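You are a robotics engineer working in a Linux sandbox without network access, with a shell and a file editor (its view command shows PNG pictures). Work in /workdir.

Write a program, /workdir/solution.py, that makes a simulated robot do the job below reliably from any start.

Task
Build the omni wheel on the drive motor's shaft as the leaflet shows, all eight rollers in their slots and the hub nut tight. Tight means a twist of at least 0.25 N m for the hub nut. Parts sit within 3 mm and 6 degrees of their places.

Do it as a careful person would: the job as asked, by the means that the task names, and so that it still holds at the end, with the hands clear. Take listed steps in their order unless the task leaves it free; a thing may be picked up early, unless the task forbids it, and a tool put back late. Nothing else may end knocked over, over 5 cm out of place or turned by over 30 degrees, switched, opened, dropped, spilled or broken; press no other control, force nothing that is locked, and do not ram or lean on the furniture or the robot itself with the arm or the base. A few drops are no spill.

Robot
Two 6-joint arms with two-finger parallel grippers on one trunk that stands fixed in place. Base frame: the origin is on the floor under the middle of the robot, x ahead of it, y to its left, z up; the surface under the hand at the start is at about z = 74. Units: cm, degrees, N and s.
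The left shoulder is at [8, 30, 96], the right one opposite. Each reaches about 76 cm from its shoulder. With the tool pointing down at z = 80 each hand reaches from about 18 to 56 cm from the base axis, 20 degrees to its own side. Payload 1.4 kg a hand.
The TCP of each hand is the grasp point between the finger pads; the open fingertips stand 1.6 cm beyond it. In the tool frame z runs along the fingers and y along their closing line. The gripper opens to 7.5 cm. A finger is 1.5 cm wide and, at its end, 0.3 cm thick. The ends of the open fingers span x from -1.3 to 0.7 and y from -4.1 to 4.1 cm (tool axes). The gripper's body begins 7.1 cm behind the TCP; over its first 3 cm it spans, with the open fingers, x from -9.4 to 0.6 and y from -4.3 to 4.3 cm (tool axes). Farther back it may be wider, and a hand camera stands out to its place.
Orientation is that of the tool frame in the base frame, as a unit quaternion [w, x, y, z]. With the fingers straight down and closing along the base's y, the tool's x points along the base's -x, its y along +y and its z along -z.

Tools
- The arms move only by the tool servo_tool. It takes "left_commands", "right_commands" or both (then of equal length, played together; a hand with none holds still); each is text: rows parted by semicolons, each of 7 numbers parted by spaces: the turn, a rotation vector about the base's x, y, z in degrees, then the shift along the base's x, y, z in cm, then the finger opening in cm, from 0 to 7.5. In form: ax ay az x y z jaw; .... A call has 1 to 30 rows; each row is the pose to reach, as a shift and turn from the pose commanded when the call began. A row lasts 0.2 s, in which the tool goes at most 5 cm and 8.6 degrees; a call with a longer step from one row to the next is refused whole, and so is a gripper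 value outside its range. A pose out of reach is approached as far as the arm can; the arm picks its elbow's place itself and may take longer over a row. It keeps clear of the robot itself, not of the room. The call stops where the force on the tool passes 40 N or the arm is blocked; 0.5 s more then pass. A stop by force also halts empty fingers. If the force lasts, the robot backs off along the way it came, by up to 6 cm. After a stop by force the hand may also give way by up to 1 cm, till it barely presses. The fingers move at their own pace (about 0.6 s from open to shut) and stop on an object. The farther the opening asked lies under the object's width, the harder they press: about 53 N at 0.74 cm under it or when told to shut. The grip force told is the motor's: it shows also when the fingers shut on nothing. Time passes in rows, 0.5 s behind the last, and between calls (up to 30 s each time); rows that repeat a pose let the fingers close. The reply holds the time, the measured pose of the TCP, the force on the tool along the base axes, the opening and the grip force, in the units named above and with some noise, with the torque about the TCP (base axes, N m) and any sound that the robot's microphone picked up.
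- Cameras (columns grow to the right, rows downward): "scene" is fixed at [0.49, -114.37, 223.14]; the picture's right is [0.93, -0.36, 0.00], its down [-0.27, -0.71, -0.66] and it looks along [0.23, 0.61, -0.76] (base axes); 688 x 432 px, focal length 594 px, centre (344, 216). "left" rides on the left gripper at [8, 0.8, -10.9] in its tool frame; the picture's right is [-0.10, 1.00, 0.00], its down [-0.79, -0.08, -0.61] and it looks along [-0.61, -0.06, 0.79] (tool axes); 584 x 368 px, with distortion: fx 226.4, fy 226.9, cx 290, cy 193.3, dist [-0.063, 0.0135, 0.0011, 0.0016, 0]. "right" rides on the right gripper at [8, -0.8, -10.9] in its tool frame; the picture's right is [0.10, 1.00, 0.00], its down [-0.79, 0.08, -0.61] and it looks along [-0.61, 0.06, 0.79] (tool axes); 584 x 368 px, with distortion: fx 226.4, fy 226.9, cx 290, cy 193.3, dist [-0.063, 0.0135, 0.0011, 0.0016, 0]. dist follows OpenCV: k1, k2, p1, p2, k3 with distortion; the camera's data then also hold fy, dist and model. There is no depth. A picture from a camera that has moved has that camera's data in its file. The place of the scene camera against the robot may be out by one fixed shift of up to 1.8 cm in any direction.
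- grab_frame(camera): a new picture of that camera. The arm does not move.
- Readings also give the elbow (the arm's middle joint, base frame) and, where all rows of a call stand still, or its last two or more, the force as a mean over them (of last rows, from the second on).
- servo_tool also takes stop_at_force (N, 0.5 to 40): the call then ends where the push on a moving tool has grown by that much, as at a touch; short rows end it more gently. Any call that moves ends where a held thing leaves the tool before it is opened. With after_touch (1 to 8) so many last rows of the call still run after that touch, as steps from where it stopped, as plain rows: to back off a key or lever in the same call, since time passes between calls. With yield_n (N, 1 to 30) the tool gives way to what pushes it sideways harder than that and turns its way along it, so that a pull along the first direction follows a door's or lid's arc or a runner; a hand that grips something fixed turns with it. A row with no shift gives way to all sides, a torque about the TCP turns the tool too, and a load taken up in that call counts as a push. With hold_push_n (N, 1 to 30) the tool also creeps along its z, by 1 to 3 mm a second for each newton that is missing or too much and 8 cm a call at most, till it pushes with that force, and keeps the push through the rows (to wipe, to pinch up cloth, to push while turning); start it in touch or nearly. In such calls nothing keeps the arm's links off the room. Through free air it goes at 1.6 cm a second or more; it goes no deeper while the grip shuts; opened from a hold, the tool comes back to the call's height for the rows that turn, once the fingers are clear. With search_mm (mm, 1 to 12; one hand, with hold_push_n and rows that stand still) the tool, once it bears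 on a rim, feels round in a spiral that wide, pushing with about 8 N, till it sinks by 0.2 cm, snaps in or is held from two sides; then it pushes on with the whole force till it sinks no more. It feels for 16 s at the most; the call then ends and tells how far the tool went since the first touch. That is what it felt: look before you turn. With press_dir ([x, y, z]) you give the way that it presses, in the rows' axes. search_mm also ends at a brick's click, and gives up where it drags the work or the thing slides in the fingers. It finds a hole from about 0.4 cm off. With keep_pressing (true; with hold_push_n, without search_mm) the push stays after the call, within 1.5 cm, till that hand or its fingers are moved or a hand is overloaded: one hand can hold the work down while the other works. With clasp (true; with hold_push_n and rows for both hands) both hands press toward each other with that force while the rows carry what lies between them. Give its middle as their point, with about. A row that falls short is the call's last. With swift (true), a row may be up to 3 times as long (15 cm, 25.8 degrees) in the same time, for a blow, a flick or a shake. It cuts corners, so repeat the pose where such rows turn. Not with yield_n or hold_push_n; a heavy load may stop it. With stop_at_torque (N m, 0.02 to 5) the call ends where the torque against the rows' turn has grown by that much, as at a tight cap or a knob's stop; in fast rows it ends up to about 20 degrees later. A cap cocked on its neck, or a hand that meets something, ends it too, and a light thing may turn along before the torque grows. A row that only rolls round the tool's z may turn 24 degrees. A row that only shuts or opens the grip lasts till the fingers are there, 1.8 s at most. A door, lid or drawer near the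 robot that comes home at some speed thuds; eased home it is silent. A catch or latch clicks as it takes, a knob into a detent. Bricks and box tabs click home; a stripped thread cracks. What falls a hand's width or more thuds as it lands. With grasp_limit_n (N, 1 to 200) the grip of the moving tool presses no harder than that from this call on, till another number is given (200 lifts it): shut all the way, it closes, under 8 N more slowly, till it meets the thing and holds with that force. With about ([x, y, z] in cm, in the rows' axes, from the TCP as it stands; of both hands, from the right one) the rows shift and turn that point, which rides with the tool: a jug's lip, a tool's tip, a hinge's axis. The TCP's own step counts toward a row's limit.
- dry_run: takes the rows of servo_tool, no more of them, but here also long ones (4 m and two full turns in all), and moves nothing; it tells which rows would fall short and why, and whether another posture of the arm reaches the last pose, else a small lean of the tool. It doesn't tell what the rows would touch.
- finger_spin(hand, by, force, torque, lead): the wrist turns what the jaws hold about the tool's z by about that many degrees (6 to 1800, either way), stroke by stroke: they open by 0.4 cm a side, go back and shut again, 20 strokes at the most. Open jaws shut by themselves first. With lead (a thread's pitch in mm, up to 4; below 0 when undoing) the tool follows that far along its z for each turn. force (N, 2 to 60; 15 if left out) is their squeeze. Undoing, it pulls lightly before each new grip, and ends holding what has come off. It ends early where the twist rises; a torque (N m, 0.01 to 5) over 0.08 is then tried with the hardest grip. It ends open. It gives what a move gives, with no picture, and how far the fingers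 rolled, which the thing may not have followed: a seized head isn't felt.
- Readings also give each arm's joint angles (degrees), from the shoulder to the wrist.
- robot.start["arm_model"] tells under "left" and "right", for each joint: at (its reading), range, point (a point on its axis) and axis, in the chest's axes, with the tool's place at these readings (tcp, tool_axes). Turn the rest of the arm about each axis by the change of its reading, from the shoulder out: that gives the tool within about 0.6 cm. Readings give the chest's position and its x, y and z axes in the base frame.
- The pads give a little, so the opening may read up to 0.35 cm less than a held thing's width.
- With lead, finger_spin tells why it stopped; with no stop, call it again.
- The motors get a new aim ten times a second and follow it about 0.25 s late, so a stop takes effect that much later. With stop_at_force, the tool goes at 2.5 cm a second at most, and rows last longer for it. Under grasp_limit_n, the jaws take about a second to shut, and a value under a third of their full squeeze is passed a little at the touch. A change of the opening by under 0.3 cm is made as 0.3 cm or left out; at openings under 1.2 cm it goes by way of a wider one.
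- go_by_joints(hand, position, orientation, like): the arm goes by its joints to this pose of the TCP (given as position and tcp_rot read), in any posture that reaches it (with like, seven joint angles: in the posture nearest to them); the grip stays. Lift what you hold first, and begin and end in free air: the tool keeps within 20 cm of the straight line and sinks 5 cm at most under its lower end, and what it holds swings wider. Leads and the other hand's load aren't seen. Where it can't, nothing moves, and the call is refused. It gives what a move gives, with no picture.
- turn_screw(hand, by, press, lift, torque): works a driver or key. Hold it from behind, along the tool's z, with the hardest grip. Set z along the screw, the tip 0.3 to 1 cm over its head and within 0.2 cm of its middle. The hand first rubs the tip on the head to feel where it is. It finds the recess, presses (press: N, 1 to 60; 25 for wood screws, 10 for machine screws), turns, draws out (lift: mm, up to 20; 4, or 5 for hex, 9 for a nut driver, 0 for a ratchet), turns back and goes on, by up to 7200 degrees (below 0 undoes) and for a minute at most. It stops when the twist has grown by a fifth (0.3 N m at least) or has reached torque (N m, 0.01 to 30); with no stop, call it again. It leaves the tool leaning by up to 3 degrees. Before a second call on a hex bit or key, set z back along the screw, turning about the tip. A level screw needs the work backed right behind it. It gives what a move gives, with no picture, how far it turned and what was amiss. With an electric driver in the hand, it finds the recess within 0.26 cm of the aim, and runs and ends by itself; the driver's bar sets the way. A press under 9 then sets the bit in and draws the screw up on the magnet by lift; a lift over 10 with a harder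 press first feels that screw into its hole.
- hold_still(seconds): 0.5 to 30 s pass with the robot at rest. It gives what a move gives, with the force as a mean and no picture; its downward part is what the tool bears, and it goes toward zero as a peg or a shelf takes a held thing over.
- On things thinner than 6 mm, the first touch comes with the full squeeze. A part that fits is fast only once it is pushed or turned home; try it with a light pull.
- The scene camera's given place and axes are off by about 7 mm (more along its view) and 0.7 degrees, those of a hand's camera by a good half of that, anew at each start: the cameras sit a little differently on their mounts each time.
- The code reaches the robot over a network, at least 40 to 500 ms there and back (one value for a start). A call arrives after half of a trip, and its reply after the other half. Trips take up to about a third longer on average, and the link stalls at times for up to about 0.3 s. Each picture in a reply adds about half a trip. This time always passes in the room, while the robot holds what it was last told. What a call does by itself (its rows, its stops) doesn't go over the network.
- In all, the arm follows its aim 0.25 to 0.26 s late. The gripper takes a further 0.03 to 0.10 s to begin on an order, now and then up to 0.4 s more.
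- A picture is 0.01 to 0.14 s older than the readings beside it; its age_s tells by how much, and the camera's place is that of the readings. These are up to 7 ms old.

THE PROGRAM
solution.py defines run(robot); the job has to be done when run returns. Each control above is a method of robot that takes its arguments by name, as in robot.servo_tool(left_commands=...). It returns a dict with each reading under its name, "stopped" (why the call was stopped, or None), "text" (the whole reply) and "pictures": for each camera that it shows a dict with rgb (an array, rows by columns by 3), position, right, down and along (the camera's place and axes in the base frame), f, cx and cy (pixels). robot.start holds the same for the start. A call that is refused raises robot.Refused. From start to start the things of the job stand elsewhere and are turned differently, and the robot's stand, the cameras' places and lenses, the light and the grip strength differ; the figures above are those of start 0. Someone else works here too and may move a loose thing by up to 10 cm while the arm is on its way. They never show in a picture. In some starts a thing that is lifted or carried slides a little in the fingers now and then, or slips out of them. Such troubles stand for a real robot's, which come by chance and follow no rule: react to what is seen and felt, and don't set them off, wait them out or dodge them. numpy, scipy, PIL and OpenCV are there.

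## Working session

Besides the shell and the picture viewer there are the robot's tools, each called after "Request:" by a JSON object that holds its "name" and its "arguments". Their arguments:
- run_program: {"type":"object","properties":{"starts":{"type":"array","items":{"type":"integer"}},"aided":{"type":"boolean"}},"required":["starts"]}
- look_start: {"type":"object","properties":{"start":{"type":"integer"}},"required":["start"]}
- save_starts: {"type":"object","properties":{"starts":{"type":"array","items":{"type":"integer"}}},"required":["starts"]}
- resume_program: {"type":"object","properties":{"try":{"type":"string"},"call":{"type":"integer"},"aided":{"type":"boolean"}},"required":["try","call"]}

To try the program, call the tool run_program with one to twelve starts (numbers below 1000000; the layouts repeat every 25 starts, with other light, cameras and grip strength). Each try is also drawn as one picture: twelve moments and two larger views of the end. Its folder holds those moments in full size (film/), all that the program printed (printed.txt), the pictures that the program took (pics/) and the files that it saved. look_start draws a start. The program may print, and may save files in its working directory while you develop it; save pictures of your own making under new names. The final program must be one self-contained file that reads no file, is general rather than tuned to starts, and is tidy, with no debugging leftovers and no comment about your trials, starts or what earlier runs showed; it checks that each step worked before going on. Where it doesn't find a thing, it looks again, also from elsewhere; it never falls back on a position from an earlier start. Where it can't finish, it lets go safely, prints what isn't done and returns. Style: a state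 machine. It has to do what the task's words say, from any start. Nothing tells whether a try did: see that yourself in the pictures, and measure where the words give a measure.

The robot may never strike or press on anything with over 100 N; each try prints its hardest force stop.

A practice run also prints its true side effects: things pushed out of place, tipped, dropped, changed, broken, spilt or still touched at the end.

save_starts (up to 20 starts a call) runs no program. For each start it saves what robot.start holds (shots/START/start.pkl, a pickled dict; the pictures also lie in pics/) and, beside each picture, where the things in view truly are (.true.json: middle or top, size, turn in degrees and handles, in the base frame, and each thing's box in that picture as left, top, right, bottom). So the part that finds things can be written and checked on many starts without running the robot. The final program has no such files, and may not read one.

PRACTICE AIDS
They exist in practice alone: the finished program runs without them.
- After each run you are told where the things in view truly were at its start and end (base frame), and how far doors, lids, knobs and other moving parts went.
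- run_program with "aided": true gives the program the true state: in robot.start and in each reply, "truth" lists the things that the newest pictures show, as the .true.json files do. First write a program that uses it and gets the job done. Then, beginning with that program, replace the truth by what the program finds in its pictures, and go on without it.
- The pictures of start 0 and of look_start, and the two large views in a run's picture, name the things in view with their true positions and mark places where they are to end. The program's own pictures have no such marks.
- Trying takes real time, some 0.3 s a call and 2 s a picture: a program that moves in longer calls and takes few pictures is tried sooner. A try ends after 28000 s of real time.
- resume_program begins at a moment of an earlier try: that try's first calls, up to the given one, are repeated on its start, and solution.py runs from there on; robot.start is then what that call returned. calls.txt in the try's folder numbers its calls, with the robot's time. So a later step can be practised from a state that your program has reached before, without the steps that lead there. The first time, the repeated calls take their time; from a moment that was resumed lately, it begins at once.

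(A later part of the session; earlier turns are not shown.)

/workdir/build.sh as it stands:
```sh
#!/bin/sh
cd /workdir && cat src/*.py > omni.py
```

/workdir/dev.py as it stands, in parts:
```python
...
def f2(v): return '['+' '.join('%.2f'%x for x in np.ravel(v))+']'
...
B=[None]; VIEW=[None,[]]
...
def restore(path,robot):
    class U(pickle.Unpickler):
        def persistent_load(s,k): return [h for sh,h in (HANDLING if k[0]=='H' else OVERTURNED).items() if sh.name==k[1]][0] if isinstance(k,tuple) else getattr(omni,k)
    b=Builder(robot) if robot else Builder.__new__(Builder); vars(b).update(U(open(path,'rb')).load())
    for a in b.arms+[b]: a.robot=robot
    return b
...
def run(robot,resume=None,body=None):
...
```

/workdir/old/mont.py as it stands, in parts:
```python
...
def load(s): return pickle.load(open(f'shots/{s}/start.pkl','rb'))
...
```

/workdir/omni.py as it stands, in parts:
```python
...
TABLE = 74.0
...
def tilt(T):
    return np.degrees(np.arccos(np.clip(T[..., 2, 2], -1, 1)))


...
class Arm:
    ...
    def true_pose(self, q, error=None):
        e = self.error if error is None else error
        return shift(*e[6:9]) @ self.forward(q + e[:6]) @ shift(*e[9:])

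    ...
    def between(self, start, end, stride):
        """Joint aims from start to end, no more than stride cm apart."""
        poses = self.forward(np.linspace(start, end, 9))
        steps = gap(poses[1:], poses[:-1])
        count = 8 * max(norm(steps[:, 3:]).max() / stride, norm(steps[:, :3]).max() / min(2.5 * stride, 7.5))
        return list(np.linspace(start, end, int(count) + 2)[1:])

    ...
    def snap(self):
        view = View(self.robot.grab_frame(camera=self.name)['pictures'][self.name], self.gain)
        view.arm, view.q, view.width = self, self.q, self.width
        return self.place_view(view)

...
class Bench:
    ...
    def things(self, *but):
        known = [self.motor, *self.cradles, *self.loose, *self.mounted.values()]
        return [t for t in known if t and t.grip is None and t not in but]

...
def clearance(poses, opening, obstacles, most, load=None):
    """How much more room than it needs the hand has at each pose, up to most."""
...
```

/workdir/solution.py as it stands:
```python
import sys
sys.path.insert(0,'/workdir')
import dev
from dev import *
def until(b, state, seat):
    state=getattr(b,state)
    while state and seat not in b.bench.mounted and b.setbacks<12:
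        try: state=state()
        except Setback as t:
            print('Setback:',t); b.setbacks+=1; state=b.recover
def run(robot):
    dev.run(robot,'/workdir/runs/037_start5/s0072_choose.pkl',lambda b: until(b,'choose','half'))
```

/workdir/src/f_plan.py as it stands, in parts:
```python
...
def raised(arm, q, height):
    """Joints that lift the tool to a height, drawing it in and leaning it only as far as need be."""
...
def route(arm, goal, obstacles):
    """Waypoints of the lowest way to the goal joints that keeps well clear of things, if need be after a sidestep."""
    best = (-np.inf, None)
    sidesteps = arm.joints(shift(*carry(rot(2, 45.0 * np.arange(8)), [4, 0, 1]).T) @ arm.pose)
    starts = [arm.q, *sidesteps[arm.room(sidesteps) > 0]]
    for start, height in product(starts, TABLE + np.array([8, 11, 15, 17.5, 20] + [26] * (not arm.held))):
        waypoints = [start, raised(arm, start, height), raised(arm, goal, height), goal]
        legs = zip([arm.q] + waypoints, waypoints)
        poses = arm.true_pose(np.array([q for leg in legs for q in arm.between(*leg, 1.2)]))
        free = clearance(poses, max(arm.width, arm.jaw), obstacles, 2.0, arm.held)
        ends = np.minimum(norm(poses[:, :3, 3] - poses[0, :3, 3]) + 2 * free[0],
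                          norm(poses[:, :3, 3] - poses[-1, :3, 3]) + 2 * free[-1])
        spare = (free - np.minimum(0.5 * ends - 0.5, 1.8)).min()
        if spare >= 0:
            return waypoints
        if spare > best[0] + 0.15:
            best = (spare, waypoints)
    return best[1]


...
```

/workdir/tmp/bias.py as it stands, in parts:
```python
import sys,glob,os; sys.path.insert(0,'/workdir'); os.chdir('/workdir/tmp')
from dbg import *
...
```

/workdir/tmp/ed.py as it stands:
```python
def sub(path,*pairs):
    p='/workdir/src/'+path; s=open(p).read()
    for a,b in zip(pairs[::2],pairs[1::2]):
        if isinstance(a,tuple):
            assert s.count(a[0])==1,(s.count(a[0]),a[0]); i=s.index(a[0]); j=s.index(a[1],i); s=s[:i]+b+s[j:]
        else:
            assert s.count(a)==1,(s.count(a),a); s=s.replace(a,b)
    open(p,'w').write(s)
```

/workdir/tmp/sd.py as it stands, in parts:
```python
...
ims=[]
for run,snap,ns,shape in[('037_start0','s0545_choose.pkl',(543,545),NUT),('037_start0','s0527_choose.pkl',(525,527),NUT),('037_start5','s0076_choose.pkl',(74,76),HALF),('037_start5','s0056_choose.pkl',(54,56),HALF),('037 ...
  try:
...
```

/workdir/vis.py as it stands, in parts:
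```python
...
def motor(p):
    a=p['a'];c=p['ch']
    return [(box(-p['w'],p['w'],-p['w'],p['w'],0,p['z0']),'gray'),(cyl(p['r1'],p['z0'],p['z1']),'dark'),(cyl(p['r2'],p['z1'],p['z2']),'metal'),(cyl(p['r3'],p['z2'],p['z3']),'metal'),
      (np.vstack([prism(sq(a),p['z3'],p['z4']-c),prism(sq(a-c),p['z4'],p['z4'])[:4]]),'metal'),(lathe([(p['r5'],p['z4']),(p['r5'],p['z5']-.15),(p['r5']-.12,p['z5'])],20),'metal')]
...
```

```bash
cd /workdir; cat runs/038_start5/dev.txt | cut -c1-170
```

```text
CHOOSE @72 t=0
SEARCH @72 t=0
   sweep 73 f[3.1, -1.1, 1.3] w0.80 tw0.00
   fit 74 slotted half q0.90 n220 e93 b0.19 [0.25 0.46 58.84 1.11 18.30 -15.77] x2
   sweep 75 f[-0.1, 0.4, -0.7] w0.80 tw0.05
   fit 76 slotted half q0.82 n304 e115 b0.12 [-0.29 0.58 -0.34 -0.47 -0.17 0.15] 
   fit 76 slotted half q0.83 n302 e120 b0.12 [0.49 -0.07 45.00 -0.00 -0.00 0.00] x2
   fit 76 slotted half q0.89 n308 e214 b0.11 [-94.45 -153.13 0.90 0.01 -0.00 1.14] x2
CHOOSE @76 t=160
 job left slotted half [51.43 33.25 76.76] -> None cost 0.0 lean 130 roll 0
FETCH @76 t=160
   sweep 77 f[-0.6, 0.3, 0.6] w2.21 tw-0.02
   truth [50.6, 32.9, 75.4] yaw -31.0 tilt 180
   fit 78 slotted half q0.85 n199 e172 b0.04 [0.20 0.01 0.46 -0.25 0.10 0.15] 
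   glide 79 f[0.3, 0.2, 0.7] w2.21 tw0.00
   truth [50.6, 32.9, 75.4] yaw -31.0 tilt 180
   fit 80 slotted half q0.82 n128 e145 b0.25 [0.12 0.16 -0.06 -0.04 -0.03 0.00] 
   glide 81 f[-0.5, -0.7, 1.2] w2.21 tw-0.04
   trim 82 f[-0.4, 0.1, 1.7] w2.21 tw-0.01
   shut 83 f[-0.2, 0.1, 0.5] w0.53 tw0.01
   glide 84 f[-0.4, -0.6, -2.0] w0.53 tw-0.02
   truth [50.3, 32.7, 78.1] yaw -31.0 tilt 174
   fit 85 slotted half q0.47 n117 e40 b0.28 [2.64 -3.73 0.09 -0.29 -0.19 0.06] 
   fit 85 slotted half q0.59 n125 e90 b-0.11 [4.18 -4.70 0.22 -0.38 -0.26 0.21] x26
TIP_OVER @85 t=175
    !! stopped 86 stopped in row 29 (left hand): the arm was blocked; the commanded pose is now the measured one
** SETBACK 86 the left arm was stopped on its way
RECOVER @86 t=184
   relax 87 f[2.2, 0.8, -1.9] w0.51 tw0.08
   glide 88 f[0.5, 0.7, -1.6] w0.51 tw0.02
PUT_DOWN @88 t=188
   truth [43.2, 13.0, 86.7] yaw 6.0 tilt 135
   fit 89 slotted half q0.24 n117 e-59 b-0.18 [-0.26 -0.89 -0.58 0.06 0.00 -0.09] 
   fit 89 slotted half q0.29 n197 e-49 b0.23 [20.88 -5.89 15.75 -0.21 1.70 0.89] x26
   sweep 90 f[-0.4, 0.2, 0.1] w0.51 tw0.01
    !! stopped 91 stopped in row 13 (left hand): the force on the tool changed by as much as was asked; the commanded pose now lies on the row's line, as far along as the
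   bear 91 f[-0.2, -0.1, 3.3] w0.51 tw-0.04
   relax 92 f[-0.4, -0.2, 0.4] w0.51 tw0.01
   let_go 93 f[0.3, 0.1, 0.0] w2.21 tw0.03
   glide 94 f[-0.6, 0.5, -1.4] w2.21 tw0.01
   truth [25.9, -1.9, 75.4] yaw 178.0 tilt 180
   fit 95 slotted half q0.24 n137 e-52 b0.15 [2.71 -0.43 9.28 0.07 -1.16 0.15] x5
CHOOSE @95 t=205
SEARCH @95 t=205
   sweep 96 f[-0.9, 1.5, -0.8] w2.21 tw-0.03
   fit 97 slotted half q0.14 n178 e-80 b-0.34 [-36.15 -166.66 5.81 2.38 -1.55 -3.01] x6
   sweep 98 f[0.9, 1.0, 0.8] w2.21 tw-0.01
   fit 99 slotted half q0.55 n239 e32 b0.10 [-71.88 -164.27 1.04 -0.63 -1.24 -0.75] x6
   sweep 100 f[0.3, -0.8, -0.9] w2.21 tw0.01
   sweep 101 f[0.2, -0.3, -0.7] w6.00 tw-0.01
   fit 102 slotted half q0.79 n206 e68 b0.21 [71.91 165.01 -0.13 -0.35 -0.82 -1.07] x2
   sweep 103 f[-1.2, -2.2, 0.4] w6.00 tw0.00
   fit 104 slotted half q0.84 n320 e103 b-0.04 [-0.44 0.64 0.24 -0.27 -0.04 0.27] 
   fit 104 slotted half q0.84 n320 e102 b-0.05 [-0.03 0.02 0.00 -0.00 -0.00 0.01] x2
   fit 104 slotted half q0.90 n326 e197 b-0.03 [168.57 62.99 -2.60 0.01 0.01 1.13] x2
CHOOSE @104 t=228
 job left slotted half [26.89 -1.69 77.12] -> None cost 0.1 lean 130 roll 0
FETCH @104 t=228
   sweep 105 f[0.5, -0.6, 0.8] w6.00 tw-0.05
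   sweep 106 f[0.7, -0.3, 1.2] w2.21 tw0.01
   truth [25.9, -1.9, 75.4] yaw 178.0 tilt 180
   fit 107 slotted half q0.46 n185 e91 b0.38 [0.13 -0.39 0.13 0.21 -0.05 0.15] x5
** SETBACK 107 the slotted half is not where it was
RECOVER @107 t=240
   relax 108 f[-0.2, 0.1, 0.1] w2.21 tw-0.01
   glide 109 f[-0.2, 0.2, -0.8] w2.21 tw-0.04
CHOOSE @109 t=244
SEARCH @109 t=244
   sweep 110 f[1.3, 0.5, -0.3] w2.21 tw-0.04
   fit 111 slotted half q0.57 n187 e-22 b-0.84 [166.96 62.37 -2.13 0.72 -1.42 -2.17] x2
   fit 111 slotted half q0.70 n204 e24 b-1.08 [178.40 -6.73 -3.54 0.27 -0.59 -0.49] x6
   sweep 112 f[0.5, 0.4, 1.6] w2.21 tw-0.02
   fit 113 slotted half q0.52 n317 e-16 b-0.69 [-3.46 2.37 -0.23 -0.24 0.24 0.01] x5
   sweep 114 f[-1.8, 2.2, -0.4] w2.21 tw-0.04
   fit 115 slotted half q0.77 n300 e104 b0.08 [1.46 -1.05 0.12 -0.11 0.16 -0.57] 
   fit 115 slotted half q0.77 n297 e104 b0.09 [0.04 -0.03 0.02 0.00 0.00 -0.01] x2
   fit 115 slotted half q0.80 n310 e191 b0.08 [-179.77 6.79 2.14 0.01 0.01 1.13] x2
CHOOSE @115 t=255
 job right slotted half [27.06 -2.11 77.19] -> None cost 1.0 lean 135 roll 0
FETCH @115 t=255
   sweep 116 f[1.4, 1.1, 0.7] w2.21 tw0.03
   sweep 117 f[0.3, -0.3, 1.4] w2.21 tw0.02
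   truth [25.9, -1.9, 75.4] yaw 178.0 tilt 180
   fit 118 slotted half q0.73 n199 e145 b0.10 [-0.13 -0.05 0.54 0.12 0.35 -0.12] 
   glide 119 f[0.2, -0.5, -0.1] w2.21 tw0.00
   truth [25.9, -1.9, 75.4] yaw 178.0 tilt 180
   fit 120 slotted half q0.64 n132 e107 b0.22 [0.07 0.03 -0.15 -0.01 0.05 -0.03] x5
   glide 121 f[0.4, 0.1, 0.8] w2.21 tw0.00
   trim 124 f[-1.1, 0.0, 0.3] w2.21 tw0.02
   shut 125 f[-0.1, 0.7, 0.3] w0.53 tw0.00
   glide 126 f[0.3, -0.8, -2.1] w0.53 tw0.02
   truth [25.5, -2.1, 77.7] yaw 179.0 tilt 175
   fit 127 slotted half q0.52 n119 e82 b0.30 [3.12 1.64 -0.33 0.06 -0.15 0.05] 
   fit 127 slotted half q0.55 n119 e81 b0.42 [3.06 1.58 -0.23 0.03 -0.12 0.04] x26
TIP_OVER @127 t=281
   sweep 129 f[0.1, 0.5, -0.4] w0.53 tw0.01
   glide 130 f[-1.0, 0.5, 1.0] w0.53 tw0.02
   relax 131 f[-0.4, -0.2, -0.5] w0.53 tw0.03
   let_go 132 f[-0.1, 0.1, 0.4] w3.23 tw0.03
   glide 133 f[0.3, -0.4, -1.7] w3.23 tw0.00
CHOOSE @133 t=299
SEARCH @133 t=299
   sweep 134 f[0.5, -0.6, -0.8] w3.23 tw0.02
   fit 135 slotted half q0.82 n194 e136 b-0.04 [-0.19 0.43 159.55 2.42 -1.43 0.36] x2
   sweep 136 f[-0.4, -0.2, 0.8] w3.23 tw0.03
   fit 137 slotted half q0.85 n314 e241 b0.05 [-0.07 0.71 0.39 -0.11 -0.16 -0.08] 
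   fit 137 slotted half q0.86 n314 e243 b0.03 [-0.08 0.11 0.01 -0.01 -0.00 0.01] x2
   fit 137 slotted half q0.82 n315 e161 b0.10 [-177.50 -29.03 1.89 0.02 0.02 1.10] x2
CHOOSE @137 t=307
 job left slotted half [31.80 -3.84 74.29] -> half cost 0.0 lean 15 roll 0
FETCH @137 t=307
   sweep 138 f[0.7, 0.5, -0.3] w3.23 tw0.04
   sweep 139 f[-0.5, 1.4, 0.2] w4.21 tw-0.02
   truth [30.8, -4.0, 75.4] yaw 31.0 tilt 0
   fit 140 slotted half q0.75 n308 e249 b0.11 [-0.07 -0.19 0.00 0.13 -0.16 0.06] 
   glide 141 f[1.2, -0.1, 0.8] w4.21 tw0.01
   truth [30.8, -4.0, 75.4] yaw 31.0 tilt 0
   fit 142 slotted half q0.80 n324 e278 b0.13 [0.22 0.01 -0.09 -0.08 0.03 -0.01] 
   glide 143 f[-0.9, 0.3, 3.0] w4.21 tw-0.01
   trim 143 f[-0.9, 0.3, 3.0] w4.21 tw-0.01
   shut 144 f[0.7, 0.5, 4.7] w2.53 tw-0.05
   glide 145 f[0.1, 0.8, -2.0] w2.53 tw-0.04
   truth [30.5, -3.7, 77.4] yaw 31.0 tilt 1
   fit 146 slotted half q0.66 n315 e219 b0.05 [-0.45 -0.15 0.02 0.01 -0.04 0.02] 
CARRY @146 t=329
    !! stopped 147 stopped in row 7 (left hand): the held thing left the tool; the commanded pose is now the measured one
** SETBACK 147 the slotted half slipped out of the fingers
RECOVER @147 t=332
   relax 148 f[0.3, 0.2, -0.2] w0.00 tw-0.01
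   let_go 149 f[-1.2, 0.5, 0.2] w0.80 tw-0.02
   glide 150 f[0.2, 0.5, -1.2] w0.80 tw-0.02
CHOOSE @150 t=337
SEARCH @150 t=337
   sweep 151 f[2.4, -1.9, -0.2] w0.80 tw-0.05
   fit 152 slotted half q0.71 n193 e82 b-0.54 [-1.28 -0.99 92.10 -0.52 -1.61 -13.64] x2
   fit 152 slotted half q0.69 n193 e107 b-0.46 [-2.16 -0.00 92.05 -0.54 -1.61 -13.64] x6
   sweep 153 f[0.1, -0.2, -0.2] w0.80 tw-0.01
   fit 154 slotted half q0.77 n296 e237 b0.05 [2.41 1.12 0.33 -0.21 0.32 -0.20] 
   fit 154 slotted half q0.76 n295 e238 b0.05 [-0.09 0.17 -0.04 -0.01 0.00 0.01] x2
   fit 154 slotted half q0.75 n300 e165 b0.06 [174.49 42.93 -2.26 0.00 0.00 1.13] x2
CHOOSE @154 t=343
 job left slotted half [31.94 -4.43 74.34] -> half cost 0.0 lean 15 roll 0
FETCH @154 t=343
   sweep 155 f[1.0, -1.9, -0.2] w4.19 tw0.00
   truth [30.9, -4.4, 75.4] yaw 36.0 tilt 0
   fit 156 slotted half q0.72 n309 e249 b0.08 [-0.15 -0.33 0.18 0.03 0.00 0.08] 
   glide 157 f[0.2, 0.2, 1.1] w4.19 tw-0.02
   truth [30.9, -4.4, 75.4] yaw 36.0 tilt 0
   fit 158 slotted half q0.78 n326 e280 b0.11 [0.25 0.09 -0.06 -0.07 0.07 -0.06] 
   glide 159 f[-0.9, 0.3, 3.0] w4.19 tw-0.04
   trim 159 f[-0.9, 0.3, 3.0] w4.19 tw-0.04
   shut 160 f[-0.4, -2.5, 4.3] w2.53 tw-0.02
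   glide 161 f[-0.7, 0.6, -1.9] w2.53 tw-0.01
   truth [30.8, -4.0, 77.5] yaw 37.0 tilt 1
   fit 162 slotted half q0.68 n320 e229 b0.06 [0.15 0.10 -0.10 -0.03 0.02 0.01] 
CARRY @162 t=356
   sweep 163 off[-0.06 -0.12 6.36] rot[0.14 0.35 -0.51] f[1.1, -0.3, -0.4] w2.53 tw-0.01
   truth [49.5, 15.1, 89.5] yaw 90.0 tilt 0
   fit 164 slotted half q0.79 n315 e192 b-0.05 [-0.08 0.38 -0.10 -0.16 0.03 0.03] 
   fit 164 motor q0.72 n78 e71 b0.12 [-0.14 -0.18 -0.26 -0.24 -0.23 0.11] 
   => seen off[0.06 0.11 6.29] rot[0.20 0.91 -0.35] f[1.1, -0.3, -0.4] w2.53 tw-0.01
   glide 165 off[-0.01 0.14 5.26] rot[-0.06 0.53 0.19] f[3.3, -1.2, -0.6] w2.53 tw0.00
   truth [49.4, 15.1, 88.4] yaw 90.0 tilt 0
   fit 166 slotted half q0.81 n316 e203 b-0.07 [-0.00 0.05 -0.04 -0.00 -0.00 -0.00] 
   fit 166 motor q0.71 n78 e61 b-0.06 [-0.03 -0.15 -0.07 0.08 0.05 0.15] 
   => seen off[-0.06 0.08 5.11] rot[-0.03 0.74 0.22] f[3.3, -1.2, -0.6] w2.53 tw0.00
   glide 167 off[0.06 0.06 5.32] rot[-0.13 0.43 0.25] f[2.9, -1.5, -0.4] w2.53 tw-0.03
   trim 168 off[0.03 0.05 5.40] rot[-0.22 0.37 0.50] f[1.9, -0.6, -0.3] w2.53 tw-0.02
   truth [49.4, 15.1, 88.7] yaw 91.0 tilt 1
   fit 169 slotted half q0.79 n317 e197 b-0.07 [-0.06 -0.00 0.03 -0.00 0.00 -0.00] 
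   fit 169 motor q0.78 n79 e75 b0.02 [0.05 0.09 0.14 0.01 0.04 -0.08] 
   => seen off[-0.00 0.03 5.47] rot[-0.33 0.28 0.39] f[1.9, -0.6, -0.3] w2.53 tw-0.02
SEAT @169 t=368
   glide 170 off[-0.14 0.17 3.12] rot[-3.60 -4.15 0.23] f[1.9, -0.7, -1.3] w2.53 tw0.03
   truth [49.2, 15.0, 86.3] yaw 90.0 tilt 6
   fit 171 slotted half q0.82 n314 e205 b-0.07 [-0.00 -0.03 -0.02 0.00 -0.00 0.00] 
   fit 171 motor q0.77 n95 e67 b-0.44 [-0.03 -0.60 0.24 0.02 0.29 0.22] 
   => seen off[-0.05 -0.12 2.90] rot[-3.59 -3.57 -0.01] f[1.9, -0.7, -1.3] w2.53 tw0.03
   glide 172 off[-0.04 0.09 3.13] rot[-3.92 -3.92 -0.17] f[2.5, -0.2, 0.0] w2.53 tw0.03
   trim 172 off[-0.04 0.09 3.13] rot[-3.92 -3.92 -0.17] f[2.5, -0.2, 0.0] w2.53 tw0.03
   truth [49.2, 15.3, 86.6] yaw 90.0 tilt 7
   fit 173 slotted half q0.79 n320 e204 b-0.06 [0.04 -0.16 0.04 0.00 0.00 0.01] 
   fit 173 motor q0.74 n91 e65 b-0.40 [0.00 0.02 -0.04 0.02 -0.05 -0.05] 
   => seen off[-0.06 0.14 3.19] rot[-3.88 -4.11 -0.11] f[2.5, -0.2, 0.0] w2.53 tw0.03
   dip 174 off[-0.10 0.16 2.32] rot[-3.79 -3.85 -0.10] f[-1.0, -0.2, 2.7] w2.53 tw0.02
   bear 175 off[0.11 -0.09 1.24] rot[-2.04 -1.61 0.21] f[-2.2, 0.3, -1.6] w2.53 tw-0.01
   ENTER True
   bear 176 off[0.03 -0.09 -0.30] rot[-0.18 0.15 0.00] f[-1.3, -0.6, 4.8] w2.53 tw-0.01
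   truth [49.5, 15.0, 83.3] yaw 90.0 tilt 1
   fit 177 slotted half q0.88 n308 e211 b0.01 [0.14 0.31 0.04 -0.00 0.01 -0.02] 
   fit 177 motor q0.75 n102 e60 b-0.46 [-0.30 0.06 -0.34 -0.04 -0.02 -0.29] 
   => seen off[0.07 -0.10 -0.03] rot[0.27 0.39 0.38] f[-1.3, -0.6, 4.8] w2.53 tw-0.01
   PRESS True
RELEASE @177 t=383
   relax 178 f[-0.7, -0.2, -0.2] w2.53 tw-0.01
   let_go 179 f[1.1, 0.2, 0.2] w3.82 tw-0.01
   glide 180 f[0.1, 0.5, 0.1] w3.82 tw-0.03
   truth [49.5, 15.0, 83.2] yaw 90.0 tilt 0 off[0.00 0.00 0.00]
   fit 181 slotted half q0.87 n320 e230 b-0.03 [-0.01 1.07 0.30 0.24 -0.14 0.12] 
   fit 181 slotted half q0.87 n326 e230 b-0.03 [-0.03 0.03 -0.01 -0.00 -0.00 -0.00] 
   seated half True [-0.00 -0.00 -0.00]
STATS half:1/1/1 roller:0/0/0 cover:0/0/0 nut:0/0/0
friction ['[0.46 1.42 0.91 0.97 0.74 0.76]', '[0.54 1.10 0.49 0.79 0.73 0.82]'] sag ['[0.01 -0.38 -0.09 -0.27 -0.05 0.01]', '[0.09 -0.50 0.24 -0.07 0.01 -0.20]']
```

View /workdir/runs/038_start5/film.png

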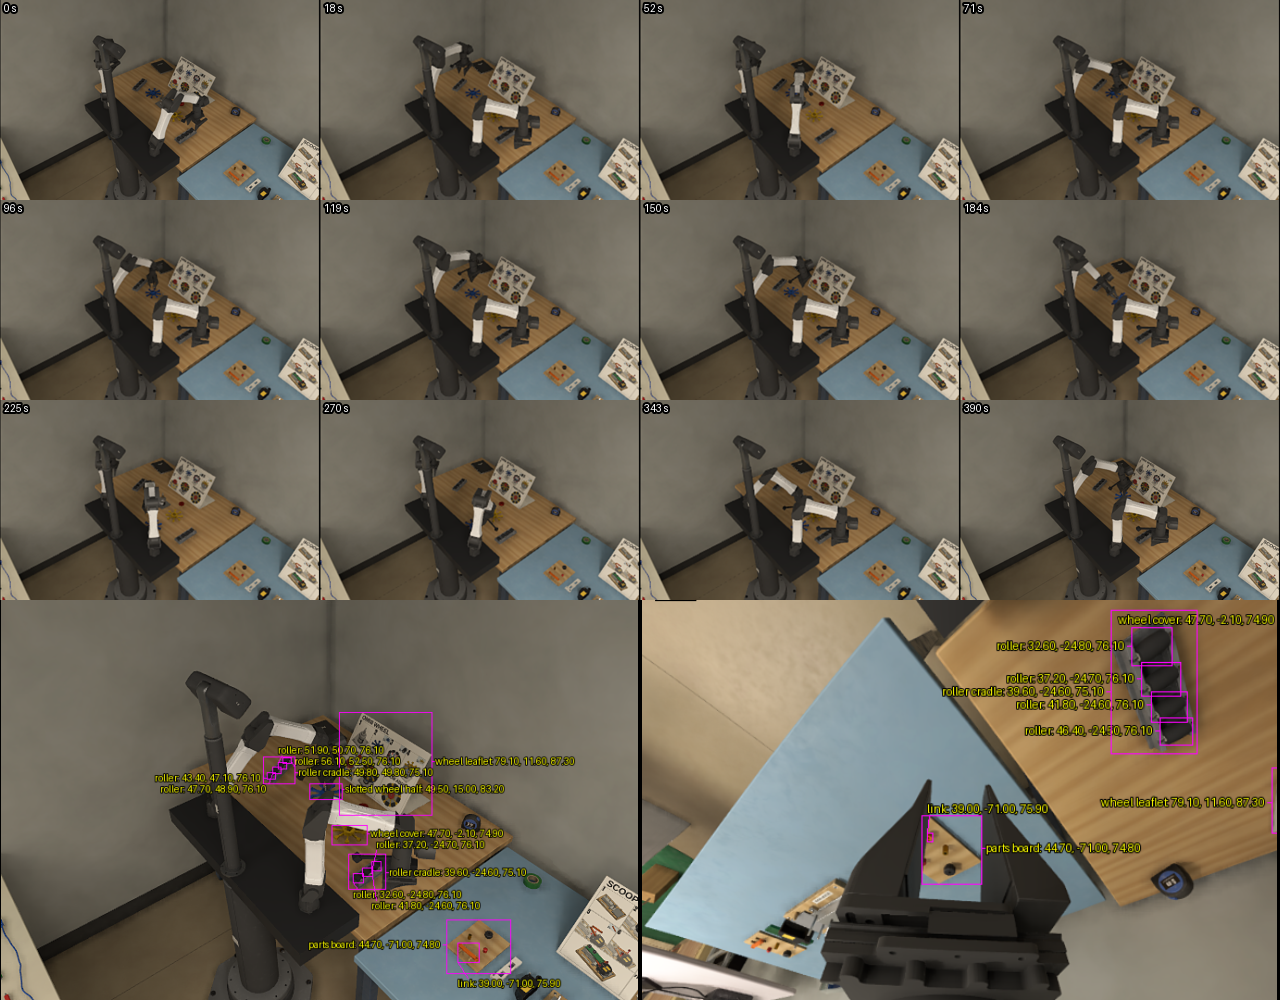

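```bash
cd /workdir; cat tmp/bias.py | head -30; cat > tmp/replay.py <<'E'
"""offline replay: from replay import *; b=replay(run, snapshot, upto)"""
import sys,os,pickle
sys.path.insert(0,'/workdir'); os.chdir('/workdir/tmp')
import dev, omni
from dev import *
class Stop(Exception): pass
class Fake:
    class Refused(Exception): pass
    def __init__(s,calls,first,upto): s.calls=calls; s.n=first; s.upto=upto; s.start=calls[0][2]; s.sent=[]
    def __getattr__(s,name):
        def call(**kw):
            s.sent.append(kw)
            if s.n>=s.upto: raise Stop
            s.n+=1; nm,k,out=s.calls[s.n-s.base]; assert nm==name,(nm,name,s.n); STATE['n']=s.n; return out
        return call
def replay(run,snap,upto,base=0):
    calls=pickle.load(open('/workdir/runs/%s/calls.pkl'%run,'rb')); n=int(snap[1:5])
    r=Fake(calls,n,upto); r.base=base; STATE['robot']=r; STATE['n']=n
    b=B[0]=restore('/workdir/runs/%s/%s.pkl'%(run,snap),None)
    for a in b.arms+[b]: a.robot=r
    try: b.run(getattr(b,snap[6:]))
    except Stop: pass
    return b
E
cat > tmp/t1.py <<'E'
from replay import *
import time
R=[]
_r=omni.route
def route(arm,goal,obs):
    t=time.time(); w=_r(arm,goal,obs); R.append((arm.q.copy(),w,time.time()-t)); return w
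omni.route=route
b=replay('038_start5','s0076_choose',85,72)
q,w,t=R[-1]; print(t); arm=b.arm
print(f2(q)); [print(f2(x),f2(arm.true_pose(x)[:3,3]),f2((arm.true_pose(x)@arm.held.grip)[:3,3]),tilt(arm.true_pose(x)@arm.held.grip)) for x in w]
legs = zip([arm.q] + w, w)
poses = arm.true_pose(np.array([q for leg in legs for q in arm.between(*leg, 1.2)]))
free = clearance(poses, max(arm.width, arm.jaw), b.bench.things(), 2.0, arm.held)
for p,f in zip(poses[::2],free[::2]): print(f2(p[:3,3]),f2((p@arm.held.grip)[:3,3]),'%.0f %.2f'%(tilt(p@arm.held.grip),f))
print(b.bench.motor.place)
calls=pickle.load(open('/workdir/runs/038_start5/calls.pkl','rb'))
print(calls[86-72][2]['text'])
E
cd tmp; python3 t1.py
```

```text
import sys,glob,os; sys.path.insert(0,'/workdir'); os.chdir('/workdir/tmp')
from dbg import *
def restore(path):
    class U(pickle.Unpickler):
        def persistent_load(s,k): return [h for sh,h in (HANDLING if k[0]=='H' else OVERTURNED).items() if sh.name==k[1]][0] if isinstance(k,tuple) else getattr(omni,k)
    b=Builder.__new__(Builder); vars(b).update(U(open(path,'rb')).load()); return b
def cases(runs,kind='seat',shape='roller'):
    for run in runs:
        C=pickle.load(open(run+'/calls.pkl','rb'))
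        for p in sorted(glob.glob(run+'/s*_%s.pkl'%kind)):
            b=restore(p); n=int(os.path.basename(p)[1:5])
            if not b.job or b.job.part.shape.name!=shape: continue
            arm=b.job.arm
            while True:
                n+=1
                if C[n][0]=='servo_tool': arm.take_readings(C[n][2])
                else: break
            class G:
                def grab_frame(camera,out=C[n][2]): return out
            arm.robot=G
            T=C[n][2].get('truth'); T=T['things'] if isinstance(T,dict) else T
            yield run[-10:],n,b,arm,T
def true_off(b,T):
    part=b.job.part; bench=b.bench
    H=[t for t in T if t['name']=='slotted wheel half'][0]
    P=sorted([t for t in T if t['name']=='roller'],key=lambda t:norm(t['centre']-part.place))[0]
    h=heading(bench.mounted['half'].pose)
    S=shift(*H['centre'])@shift(0,0,-1.4)@rot(2,h+wrap(H['yaw']-h,90))@SEATS[b.job.seat][1]
    return carry(inv(S),P['centre']),P
if __name__=='__main__':
0.8338348865509033
[-10.29 27.09 130.61 -16.30 33.57 32.13]
[-5.91 20.59 138.94 -20.24 30.76 28.17] [44.39 33.13 80.66] [48.10 35.87 80.65] 175.91079364438536
[-5.91 -0.71 125.88 14.12 30.76 28.17] [44.39 33.13 94.00] [48.10 35.87 93.99] 175.91079364438528
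[-19.34 18.29 133.94 12.28 -70.76 83.57] [28.85 4.99 94.00] [29.35 2.34 90.24] 66.00000000000001
[-19.34 33.76 135.38 -4.62 -70.76 83.57] [28.85 4.99 86.83] [29.35 2.34 83.08] 65.99999999999999
[46.54 31.04 79.93] [50.26 33.79 79.92] 176 2.00
[45.13 32.46 80.43] [48.84 35.20 80.42] 176 2.00
[44.65 33.10 81.58] [48.36 35.85 81.57] 176 2.00
[45.04 33.07 83.50] [48.76 35.81 83.50] 176 2.00
[45.28 33.05 85.51] [48.99 35.79 85.50] 176 2.00
[45.34 33.04 87.57] [49.05 35.79 87.56] 176 2.00
[45.21 33.05 89.69] [48.93 35.80 89.68] 176 2.00
[44.90 33.08 91.84] [48.61 35.83 91.83] 176 2.00
[44.39 33.13 94.00] [48.10 35.87 93.99] 176 2.00
[44.49 31.33 92.91] [48.30 33.94 92.64] 177 2.00
[44.45 29.50 91.92] [48.33 31.96 91.38] 173 2.00
[44.28 27.66 91.02] [48.21 29.96 90.22] 168 2.00
[43.97 25.82 90.23] [47.94 27.93 89.16] 163 2.00
[43.55 24.00 89.56] [47.53 25.91 88.20] 158 2.00
[43.01 22.20 88.99] [46.98 23.90 87.37] 152 2.00
[42.37 20.45 88.55] [46.31 21.92 86.65] 147 1.85
[41.63 18.75 88.22] [45.52 19.98 86.05] 142 1.15
[40.82 17.11 88.01] [44.63 18.09 85.59] 136 0.04
[39.94 15.56 87.92] [43.64 16.27 85.25] 131 -0.07
[39.00 14.08 87.95] [42.57 14.52 85.04] 126 -0.04
[38.03 12.70 88.08] [41.43 12.86 84.96] 120 1.56
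[37.03 11.43 88.32] [40.24 11.29 85.00] 115 2.00
[36.01 10.26 88.66] [39.01 9.82 85.17] 109 2.00
[35.00 9.19 89.10] [37.76 8.46 85.46] 104 2.00
[34.00 8.25 89.61] [36.49 7.22 85.86] 98 2.00
[33.02 7.42 90.21] [35.22 6.09 86.37] 93 2.00
[32.07 6.70 90.87] [33.97 5.09 86.98] 87 2.00
[31.18 6.10 91.60] [32.74 4.21 87.68] 82 2.00
[30.33 5.62 92.36] [31.56 3.46 88.46] 77 2.00
[29.55 5.25 93.17] [30.42 2.84 89.32] 71 2.00
[28.85 4.99 94.00] [29.35 2.34 90.24] 66 2.00
[29.04 4.92 91.94] [29.55 2.28 88.18] 66 2.00
[29.08 4.91 89.88] [29.59 2.26 86.13] 66 2.00
[28.96 4.95 87.84] [29.47 2.30 84.09] 66 2.00
[50.74 15.34 74.  ]
time: 184.4
left_position: [40.98, 10.81, 86.87]
left_tcp_rot: [-0.016, -0.499, 0.782, -0.374]
left_wrist_force: [1.7, 0.9, -0.1]
left_torque: [-0.01, -0.02, 0.07]
left_width: 0.51
left_gripper_force: 57.9
left_joint angles: [10.5, 17.9, 0.0, 130.7, -0.7, 58.3, 85.0]
left_elbow: [15.89, 28.11, 121.12]
right_position: [22.79, -46.25, 99.93]
right_tcp_rot: [-0.023, 0.371, 0.928, 0.019]
right_wrist_force: [0.9, -0.3, -1.5]
right_torque: [0.02, 0.0, -0.01]
right_width: 6.0
right_gripper_force: 0.0
right_joint angles: [-44.6, 4.1, 0.0, 96.6, 82.5, 89.0, -0.9]
right_elbow: [8.8, -32.71, 122.31]
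left joints allow a turn about the tool's z of: [210.0, -30.0]
chest position: [-0.01, -0.01, 96.01]
chest axes: [[1.0, 0.0, 0.0], [0.0, 1.0, 0.0], [0.0, 0.0, 1.0]]
stops so far: 1
stopped in row 29 (left hand): the arm was blocked; the commanded pose is now the measured one
```

```bash
cd /workdir/tmp; cat > e1.py <<'E'
from ed import sub
sub('f_plan.py',
("    for start, height in product(starts","        legs = zip([arm.q] + waypoints"),
'''    for start, height in [*product(starts, TABLE + np.array([8, 11, 15, 17.5, 20])), (arm.q, TABLE + 26)]:
        first, last = raised(arm, start, height), raised(arm, goal, height)
        across = np.linspace(first, last, 2 + int(np.abs(last - first)[3:5].max() / 35))    # a swinging wrist dips
        waypoints = [start, first, *(raised(arm, q, height) for q in across[1:-1]), last, goal]
''')
E
python3 e1.py; cd ..; ./build.sh; cd tmp; python3 t1.py | head -50; cd ..; sed -i 's#037_start5/s0072_choose#037_start6/s0052_choose#' solution.py; sed -n 26,60p runs/037_start6/dev.txt | cut -c1-150
```

```text
0.5548598766326904
[-10.29 27.09 130.61 -16.30 33.57 32.13]
[-11.57 19.36 140.07 -17.37 34.37 33.34] [43.22 30.30 80.66] [46.93 33.04 80.65] 175.91079364438528
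[-11.57 -1.98 126.59 17.46 34.37 33.34] [43.22 30.30 94.00] [46.93 33.04 93.99] 175.9107936443852
[-13.51 -1.37 121.01 28.04 8.08 45.90] [41.91 21.16 94.00] [45.83 23.01 92.41] 155.1552005691581
[-15.46 1.20 121.95 30.14 -18.20 58.46] [37.84 12.95 94.00] [41.29 13.44 90.98] 125.74906589581805
[-17.40 6.98 127.85 24.07 -44.48 71.01] [32.86 7.30 94.00] [35.11 6.18 90.12] 95.76313885209208
[-19.34 18.29 133.94 12.28 -70.76 83.57] [28.85 4.99 94.00] [29.35 2.34 90.24] 66.00000000000001
[-19.34 33.76 135.38 -4.62 -70.76 83.57] [28.85 4.99 86.83] [29.35 2.34 83.08] 65.99999999999999
[46.24 30.28 79.94] [49.95 33.02 79.94] 176 2.00
[44.23 30.28 80.44] [47.95 33.02 80.44] 176 2.00
[43.48 30.25 81.58] [47.19 32.99 81.57] 176 2.00
[43.88 30.17 83.50] [47.59 32.92 83.49] 176 2.00
[44.11 30.13 85.50] [47.83 32.87 85.49] 176 2.00
[44.17 30.12 87.56] [47.88 32.86 87.55] 176 2.00
[44.04 30.14 89.68] [47.76 32.89 89.67] 176 2.00
[43.73 30.20 91.83] [47.44 32.95 91.82] 176 2.00
[43.22 30.30 94.00] [46.93 33.04 93.99] 176 2.00
[43.23 28.50 93.74] [47.04 31.10 93.42] 177 2.00
[43.10 26.66 93.60] [46.97 29.11 92.97] 172 2.00
[42.83 24.82 93.59] [46.74 27.09 92.64] 167 2.00
[42.43 22.98 93.73] [46.36 25.05 92.45] 161 2.00
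[41.91 21.16 94.00] [45.83 23.01 92.41] 155 2.00
[41.31 19.54 93.73] [45.20 21.18 91.86] 150 2.00
[40.63 17.97 93.58] [44.47 19.38 91.43] 145 2.00
[39.89 16.45 93.55] [43.65 17.61 91.13] 139 2.00
[39.10 14.99 93.64] [42.76 15.90 90.97] 134 2.00
[38.26 13.61 93.85] [41.80 14.25 90.94] 128 2.00
[37.42 12.30 93.87] [40.79 12.66 90.73] 123 2.00
[36.55 11.09 93.68] [39.74 11.16 90.35] 118 2.00
[35.64 9.97 93.61] [38.64 9.75 90.10] 112 2.00
[34.72 8.97 93.64] [37.49 8.44 89.98] 107 2.00
[33.79 8.08 93.78] [36.31 7.25 89.99] 101 2.00
[32.86 7.30 94.00] [35.11 6.18 90.12] 96 2.00
[32.13 6.59 93.85] [34.09 5.17 89.92] 90 2.00
[31.39 6.00 93.78] [33.05 4.29 89.82] 85 2.00
[30.65 5.55 93.77] [31.99 3.56 89.82] 79 2.00
[29.92 5.23 93.82] [30.93 2.96 89.93] 74 2.00
[29.20 5.03 93.93] [29.87 2.51 90.12] 69 2.00
[28.96 4.95 92.97] [29.47 2.30 89.21] 66 2.00
[29.08 4.91 90.91] [29.59 2.26 87.15] 66 2.00
[29.04 4.92 88.86] [29.55 2.28 85.10] 66 2.00
[28.85 4.99 86.83] [29.35 2.34 83.08] 66 2.00
[50.74 15.34 74.  ]
time: 184.4
left_position: [40.98, 10.81, 86.87]
left_tcp_rot: [-0.016, -0.499, 0.782, -0.374]
left_wrist_force: [1.7, 0.9, -0.1]
left_torque: [-0.01, -0.02, 0.07]
left_width: 0.51
** DROP slotted half [38.66 16.21 94.33]
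** SETBACK 49 the slotted half slipped out of the fingers
RECOVER @49 t=99
   relax 50 f[1.3, 0.6, -0.3] w0.00 tw0.02
   let_go 51 f[0.5, -0.6, -0.1] w0.82 tw0.00
   glide 52 f[-0.4, 0.2, -0.8] w0.82 tw-0.02
CHOOSE @52 t=103
SEARCH @52 t=103
   sweep 53 f[2.1, -1.4, 1.1] w0.82 tw-0.01
   sweep 55 f[-1.6, 0.0, 1.0] w0.82 tw-0.04
   sweep 57 f[-0.7, 1.1, -0.6] w0.82 tw0.04
   sweep 59 f[-2.4, -3.1, -0.3] w5.98 tw-0.01
   sweep 61 f[0.3, -0.4, 1.5] w5.98 tw-0.03
   fit 62 slotted half q0.72 n194 e70 b0.31 [1.83 -1.43 59.72 -15.90 -11.19 -15.37] x12
   sweep 63 f[1.1, 3.4, -0.4] w5.98 tw0.02
   fit 64 slotted half q0.87 n317 e75 b0.03 [-0.68 -0.17 -0.06 -0.18 0.15 0.47] 
CHOOSE @64 t=127
 job left slotted half [25.12 4.80 76.20] -> half cost 0.6 lean 30 roll 0
FETCH @64 t=127
   sweep 65 f[1.0, -0.3, 0.3] w5.98 tw0.01
   sweep 66 f[0.5, -0.5, 0.6] w4.22 tw0.03
   truth [26.2, 4.9, 75.5] yaw -16.0 tilt 179
   fit 67 slotted half q0.66 n316 e104 b0.11 [-0.24 -0.33 0.49 0.24 0.03 -0.21] x5
   glide 68 f[-0.4, 0.0, 0.5] w4.22 tw-0.01
   truth [26.2, 4.9, 75.5] yaw -16.0 tilt 179
   fit 69 slotted half q0.66 n313 e109 b0.18 [0.01 -0.13 -0.33 -0.07 0.04 0.02] x5
   glide 70 f[-0.3, 0.0, 3.0] w4.22 tw0.01
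   trim 72 f[-1.1, 1.6, 3.7] w4.22 tw-0.02
   shut 73 f[-1.2, 0.0, 3.9] w0.00 tw0.02
** SETBACK 73 the fingers missed the slotted half
RECOVER @73 t=148
   relax 74 f[0.2, 0.4, 1.7] w0.00 tw0.00
   let_go 75 f[0.4, -1.1, -0.3] w0.82 tw0.01
   glide 76 f[-0.4, 0.5, -1.2] w0.82 tw0.04
CHOOSE @76 t=153
```

Request:
{"name": "resume_program", "arguments": {"try": "037_start6", "call": 52, "aided": true}}

```text
start 6: the program ran to its end; ended at 254 s after 81 calls; force stops 0; side effects: none; picture: runs/039_start6/film.png
truly, at the start (base frame, cm): slotted wheel half middle [30.8, 22.7, 75.4], turned -97.0 degrees; wheel cover middle [34.2, 4.1, 74.9], turned -54.0 degrees; roller middle [34.2, 48.7, 76.1], turned -103.0 degrees; roller middle [38.7, 47.7, 76.1], turned -103.0 degrees; roller middle [43.2, 46.7, 76.1], turned -103.0 degrees; roller middle [47.6, 45.7, 76.1], turned -103.0 degrees; roller middle [42.9, -27.2, 76.1], turned -77.0 degrees; roller middle [47.4, -26.2, 76.1], turned -77.0 degrees; roller middle [51.9, -25.2, 76.1], turned -77.0 degrees; roller middle [56.4, -24.2, 76.1], turned -77.0 degrees; hub nut middle [49.6, -7.4, 74.9], turned -131.0 degrees; roller cradle middle [49.7, -25.7, 75.1], turned -77.0 degrees; roller cradle middle [41.0, 47.2, 75.1], turned -103.0 degrees; parts board middle [39.7, -71.0, 74.8], turned -90.0 degrees; tape measure middle [83.0, -32.0, 77.3], turned -65.0 degrees
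truly, at the end (base frame, cm): slotted wheel half middle [44.5, 15.0, 83.2], turned 0.0 degrees; wheel cover middle [34.2, 4.1, 74.9], turned -53.0 degrees; roller middle [34.2, 48.7, 76.1], turned -103.0 degrees; roller middle [38.7, 47.7, 76.1], turned -103.0 degrees; roller middle [43.2, 46.7, 76.1], turned -103.0 degrees; roller middle [47.6, 45.7, 76.1], turned -103.0 degrees; roller middle [42.9, -27.2, 76.1], turned -77.0 degrees; roller middle [47.4, -26.2, 76.1], turned -77.0 degrees; roller middle [51.9, -25.2, 76.1], turned -77.0 degrees; roller middle [56.4, -24.2, 76.1], turned -77.0 degrees; hub nut middle [49.6, -7.4, 74.9], turned -131.0 degrees; wheel leaflet middle [76.8, 9.1, 87.3], turned -88.0 degrees; roller cradle middle [41.0, 47.2, 75.1], turned -103.0 degrees; link middle [34.0, -71.0, 75.9], turned -90.0 degrees; parts board middle [39.7, -71.0, 74.8], turned -90.0 degrees; roller cradle middle [49.7, -25.7, 75.1], turned -77.0 degrees
@75 Setback: there is no place to put the slotted half
half:1/1/1 roller:0/0/0 cover:0/0/0 nut:0/0/0 real 56 s
```

```bash
cd /workdir; grep -v "^   \(sweep\|relax\|trim\)" runs/039_start6/dev.txt | cut -c1-150 | head -90
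```

```text
CHOOSE @52 t=0
SEARCH @52 t=0
   fit 62 slotted half q0.72 n203 e65 b0.28 [1.90 -1.32 59.66 -15.90 -11.22 -15.30] x12
   fit 64 slotted half q0.79 n284 e79 b0.17 [-0.64 -0.18 0.18 -0.13 0.23 0.46] 
   fit 64 slotted half q0.79 n284 e80 b0.17 [-0.01 -0.00 -0.00 0.00 -0.00 0.00] x2
   fit 64 slotted half q0.88 n286 e176 b0.16 [53.61 171.80 -0.77 -0.01 0.01 1.13] x2
CHOOSE @64 t=126
 job right slotted half [25.15 4.86 77.39] -> None cost 0.0 lean 130 roll 0
FETCH @64 t=126
   truth [26.2, 4.9, 75.5] yaw -16.0 tilt 179
   fit 66 slotted half q0.74 n221 e163 b0.36 [0.20 0.52 -0.25 0.22 -0.35 -0.43] 
   glide 67 f[0.1, -0.1, 0.7] w2.21 tw0.03
   truth [26.2, 4.9, 75.5] yaw -16.0 tilt 179
   fit 68 slotted half q0.68 n138 e126 b0.38 [-0.10 0.33 0.14 -0.11 -0.06 -0.01] x5
   glide 69 f[-0.2, -0.2, 0.6] w2.21 tw-0.03
   shut 73 f[-0.5, -1.5, 1.1] w0.54 tw-0.02
   glide 74 f[0.3, 0.0, -1.7] w0.54 tw-0.02
   truth [26.1, 4.7, 77.6] yaw -16.0 tilt 177
   fit 75 slotted half q0.46 n116 e37 b0.60 [2.79 1.29 0.16 0.19 -0.18 0.08] 
   fit 75 slotted half q0.47 n116 e46 b0.48 [2.95 1.33 0.03 0.24 -0.21 0.10] x26
TIP_OVER @75 t=143
** SETBACK 75 there is no place to put the slotted half
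RECOVER @75 t=143
   glide 77 f[0.2, -1.2, -1.0] w0.54 tw0.03
PUT_DOWN @77 t=148
   truth [25.8, 4.5, 79.7] yaw -16.0 tilt 177
   fit 78 slotted half q0.66 n117 e82 b0.78 [0.33 0.27 -0.02 -0.01 0.00 0.05] 
   bear 80 f[0.1, -2.0, 9.5] w0.54 tw0.00
   let_go 82 f[0.2, 0.2, -0.6] w2.24 tw-0.01
   glide 83 f[-0.5, 1.2, -1.4] w2.24 tw-0.01
   truth [29.2, -15.1, 75.4] yaw -45.0 tilt 180
   fit 84 slotted half q0.76 n149 e138 b0.40 [0.23 1.30 -0.27 0.08 0.10 0.48] 
CHOOSE @84 t=161
 job left slotted half [27.90 -15.83 77.28] -> None cost 0.0 lean 130 roll 0
FETCH @84 t=161
   truth [29.2, -15.1, 75.4] yaw -45.0 tilt 180
   fit 88 slotted half q0.69 n177 e154 b0.20 [-0.65 -0.82 0.20 0.57 0.79 0.05] x5
   glide 89 f[0.1, 0.1, 1.9] w2.21 tw0.01
   truth [29.2, -15.1, 75.4] yaw -45.0 tilt 180
   fit 90 slotted half q0.60 n130 e108 b0.00 [-0.09 -0.29 -0.24 -0.34 -0.08 0.08] x5
   glide 91 f[0.1, -0.7, 0.8] w2.21 tw-0.02
   shut 93 f[-0.6, 1.4, 1.7] w0.54 tw-0.03
   glide 94 f[0.8, -1.7, -1.9] w0.54 tw-0.01
   truth [29.0, -14.8, 78.0] yaw -46.0 tilt 174
   fit 95 slotted half q0.39 n111 e11 b-0.67 [-0.85 -0.24 -1.03 -0.14 0.24 -0.23] 
   fit 95 slotted half q0.51 n99 e0 b0.54 [-0.46 2.33 0.98 0.23 -0.57 -0.12] x26
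TIP_OVER @95 t=186
   glide 98 f[-0.6, 0.6, 1.7] w0.54 tw0.08
   let_go 100 f[0.5, 0.0, -1.2] w3.23 tw-0.03
   glide 101 f[0.1, 0.3, -0.9] w3.23 tw0.02
CHOOSE @101 t=204
SEARCH @101 t=204
   fit 103 slotted half q0.79 n208 e163 b-0.16 [-0.38 1.13 177.38 -0.96 -1.77 0.07] x2
   fit 105 slotted half q0.84 n250 e224 b-0.01 [0.57 0.99 0.30 -0.20 0.09 0.03] 
   fit 105 slotted half q0.85 n248 e223 b-0.02 [-0.08 0.24 -0.01 -0.01 -0.00 0.02] x2
   fit 105 slotted half q0.82 n250 e149 b-0.02 [93.59 153.67 -1.58 0.02 -0.00 1.12] x2
CHOOSE @105 t=212
 job left slotted half [28.72 27.47 74.12] -> half cost 0.0 lean 15 roll 0
FETCH @105 t=212
   truth [29.6, 27.6, 75.4] yaw 60.0 tilt 0
   fit 107 slotted half q0.88 n302 e264 b0.01 [-0.07 0.03 -0.33 -0.09 -0.13 0.08] 
   glide 108 f[0.3, -0.1, 0.2] w4.22 tw0.00
   truth [29.6, 27.6, 75.4] yaw 60.0 tilt 0
   fit 109 slotted half q0.92 n317 e291 b-0.00 [0.09 -0.14 0.13 -0.02 0.14 0.03] 
   glide 110 f[-0.2, 0.4, 5.4] w4.22 tw-0.02
   shut 111 f[-0.7, 0.4, 6.1] w2.52 tw0.00
   glide 112 f[-0.3, -0.1, -1.0] w2.52 tw0.03
   truth [29.4, 27.8, 77.9] yaw 59.0 tilt 0
   fit 113 slotted half q0.95 n310 e270 b0.06 [-0.08 -0.20 -0.28 0.06 0.10 0.02] 
CARRY @113 t=225
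   truth [44.0, 15.2, 89.1] yaw 1.0 tilt 1
   fit 115 slotted half q0.87 n310 e222 b-0.13 [-0.08 0.36 -0.13 -0.12 0.03 0.01] 
   fit 115 motor q0.72 n73 e67 b-0.13 [-0.04 -0.33 0.46 0.00 0.26 0.18] 
   => seen off[-0.40 0.22 5.82] rot[0.44 0.92 0.37] f[-1.3, 1.2, -1.1] w2.52 tw-0.02
   glide 116 off[-0.05 0.09 5.43] rot[0.19 0.22 -0.30] f[0.4, 0.0, -0.7] w2.52 tw0.03
   truth [44.3, 15.1, 88.8] yaw 0.0 tilt 1
   fit 117 slotted half q0.84 n308 e216 b-0.12 [0.01 0.06 0.01 0.00 0.00 -0.00] 
   fit 117 motor q0.76 n78 e75 b-0.19 [-0.05 0.01 -0.10 -0.03 -0.04 0.02] 
   => seen off[-0.03 0.12 5.41] rot[0.25 0.27 -0.19] f[0.4, 0.0, -0.7] w2.52 tw0.03
SEAT @117 t=232
   glide 118 off[0.00 0.17 3.86] rot[-3.95 -4.96 -0.10] f[1.5, -0.1, 0.3] w2.52 tw0.01
   truth [44.3, 15.4, 87.2] yaw 0.0 tilt 7
   fit 119 slotted half q0.83 n309 e218 b-0.07 [-0.03 -0.15 0.00 0.01 -0.00 0.00] 
   fit 119 motor q0.77 n89 e55 b-0.20 [-0.10 -0.43 -0.30 -0.02 -0.10 0.04] 
   => seen off[0.12 0.24 3.82] rot[-3.87 -4.69 0.21] f[1.5, -0.1, 0.3] w2.52 tw0.01
   glide 120 off[0.03 0.25 3.26] rot[-3.98 -4.69 0.20] f[-0.4, -0.6, 0.3] w2.52 tw0.01
   truth [44.2, 15.3, 86.3] yaw 0.0 tilt 7
   fit 125 slotted half q0.83 n308 e222 b-0.09 [0.01 0.04 -0.03 -0.00 0.00 0.00] 
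   fit 125 motor q0.75 n89 e34 b-0.03 [-0.12 -0.24 -0.15 0.16 -0.05 -0.06] 
   => seen off[-0.11 0.18 3.06] rot[-3.98 -4.18 0.15] f[-0.5, 0.2, -0.7] w2.52 tw0.00
```

```bash
cd /workdir; sed -i "s#037_start6/s0052_choose.pkl',lambda b: until(b,'choose','half'))#037_start0/s0541_choose.pkl')#" solution.py; tail -3 solution.py; grep -n "CHOOSE @541" -A8 runs/037_start0/dev.txt | cut -c1-150
```

```text
            print('Setback:',t); b.setbacks+=1; state=b.recover
def run(robot):
    dev.run(robot,'/workdir/runs/037_start0/s0541_choose.pkl')
964:CHOOSE @541 t=1135
965-SEARCH @541 t=1135
966-   sweep 542 f[-0.7, -0.3, 0.6] w0.81 tw0.00
967-   fit 543 hub nut q1.00 n37 e26 b-0.40 [7.35 -3.19 -68.71 0.29 -8.42 -23.06] x3
968-   sweep 544 f[-0.3, 0.7, -0.1] w0.81 tw-0.04
969-   fit 545 hub nut q1.00 n50 e33 b-0.34 [0.07 -0.49 0.28 -0.23 -0.25 -0.09] 
970-CHOOSE @545 t=1142
971- job right hub nut [50.14 -22.53 73.75] -> nut cost 0.1 lean 15 roll 0
972-FETCH @545 t=1142
```

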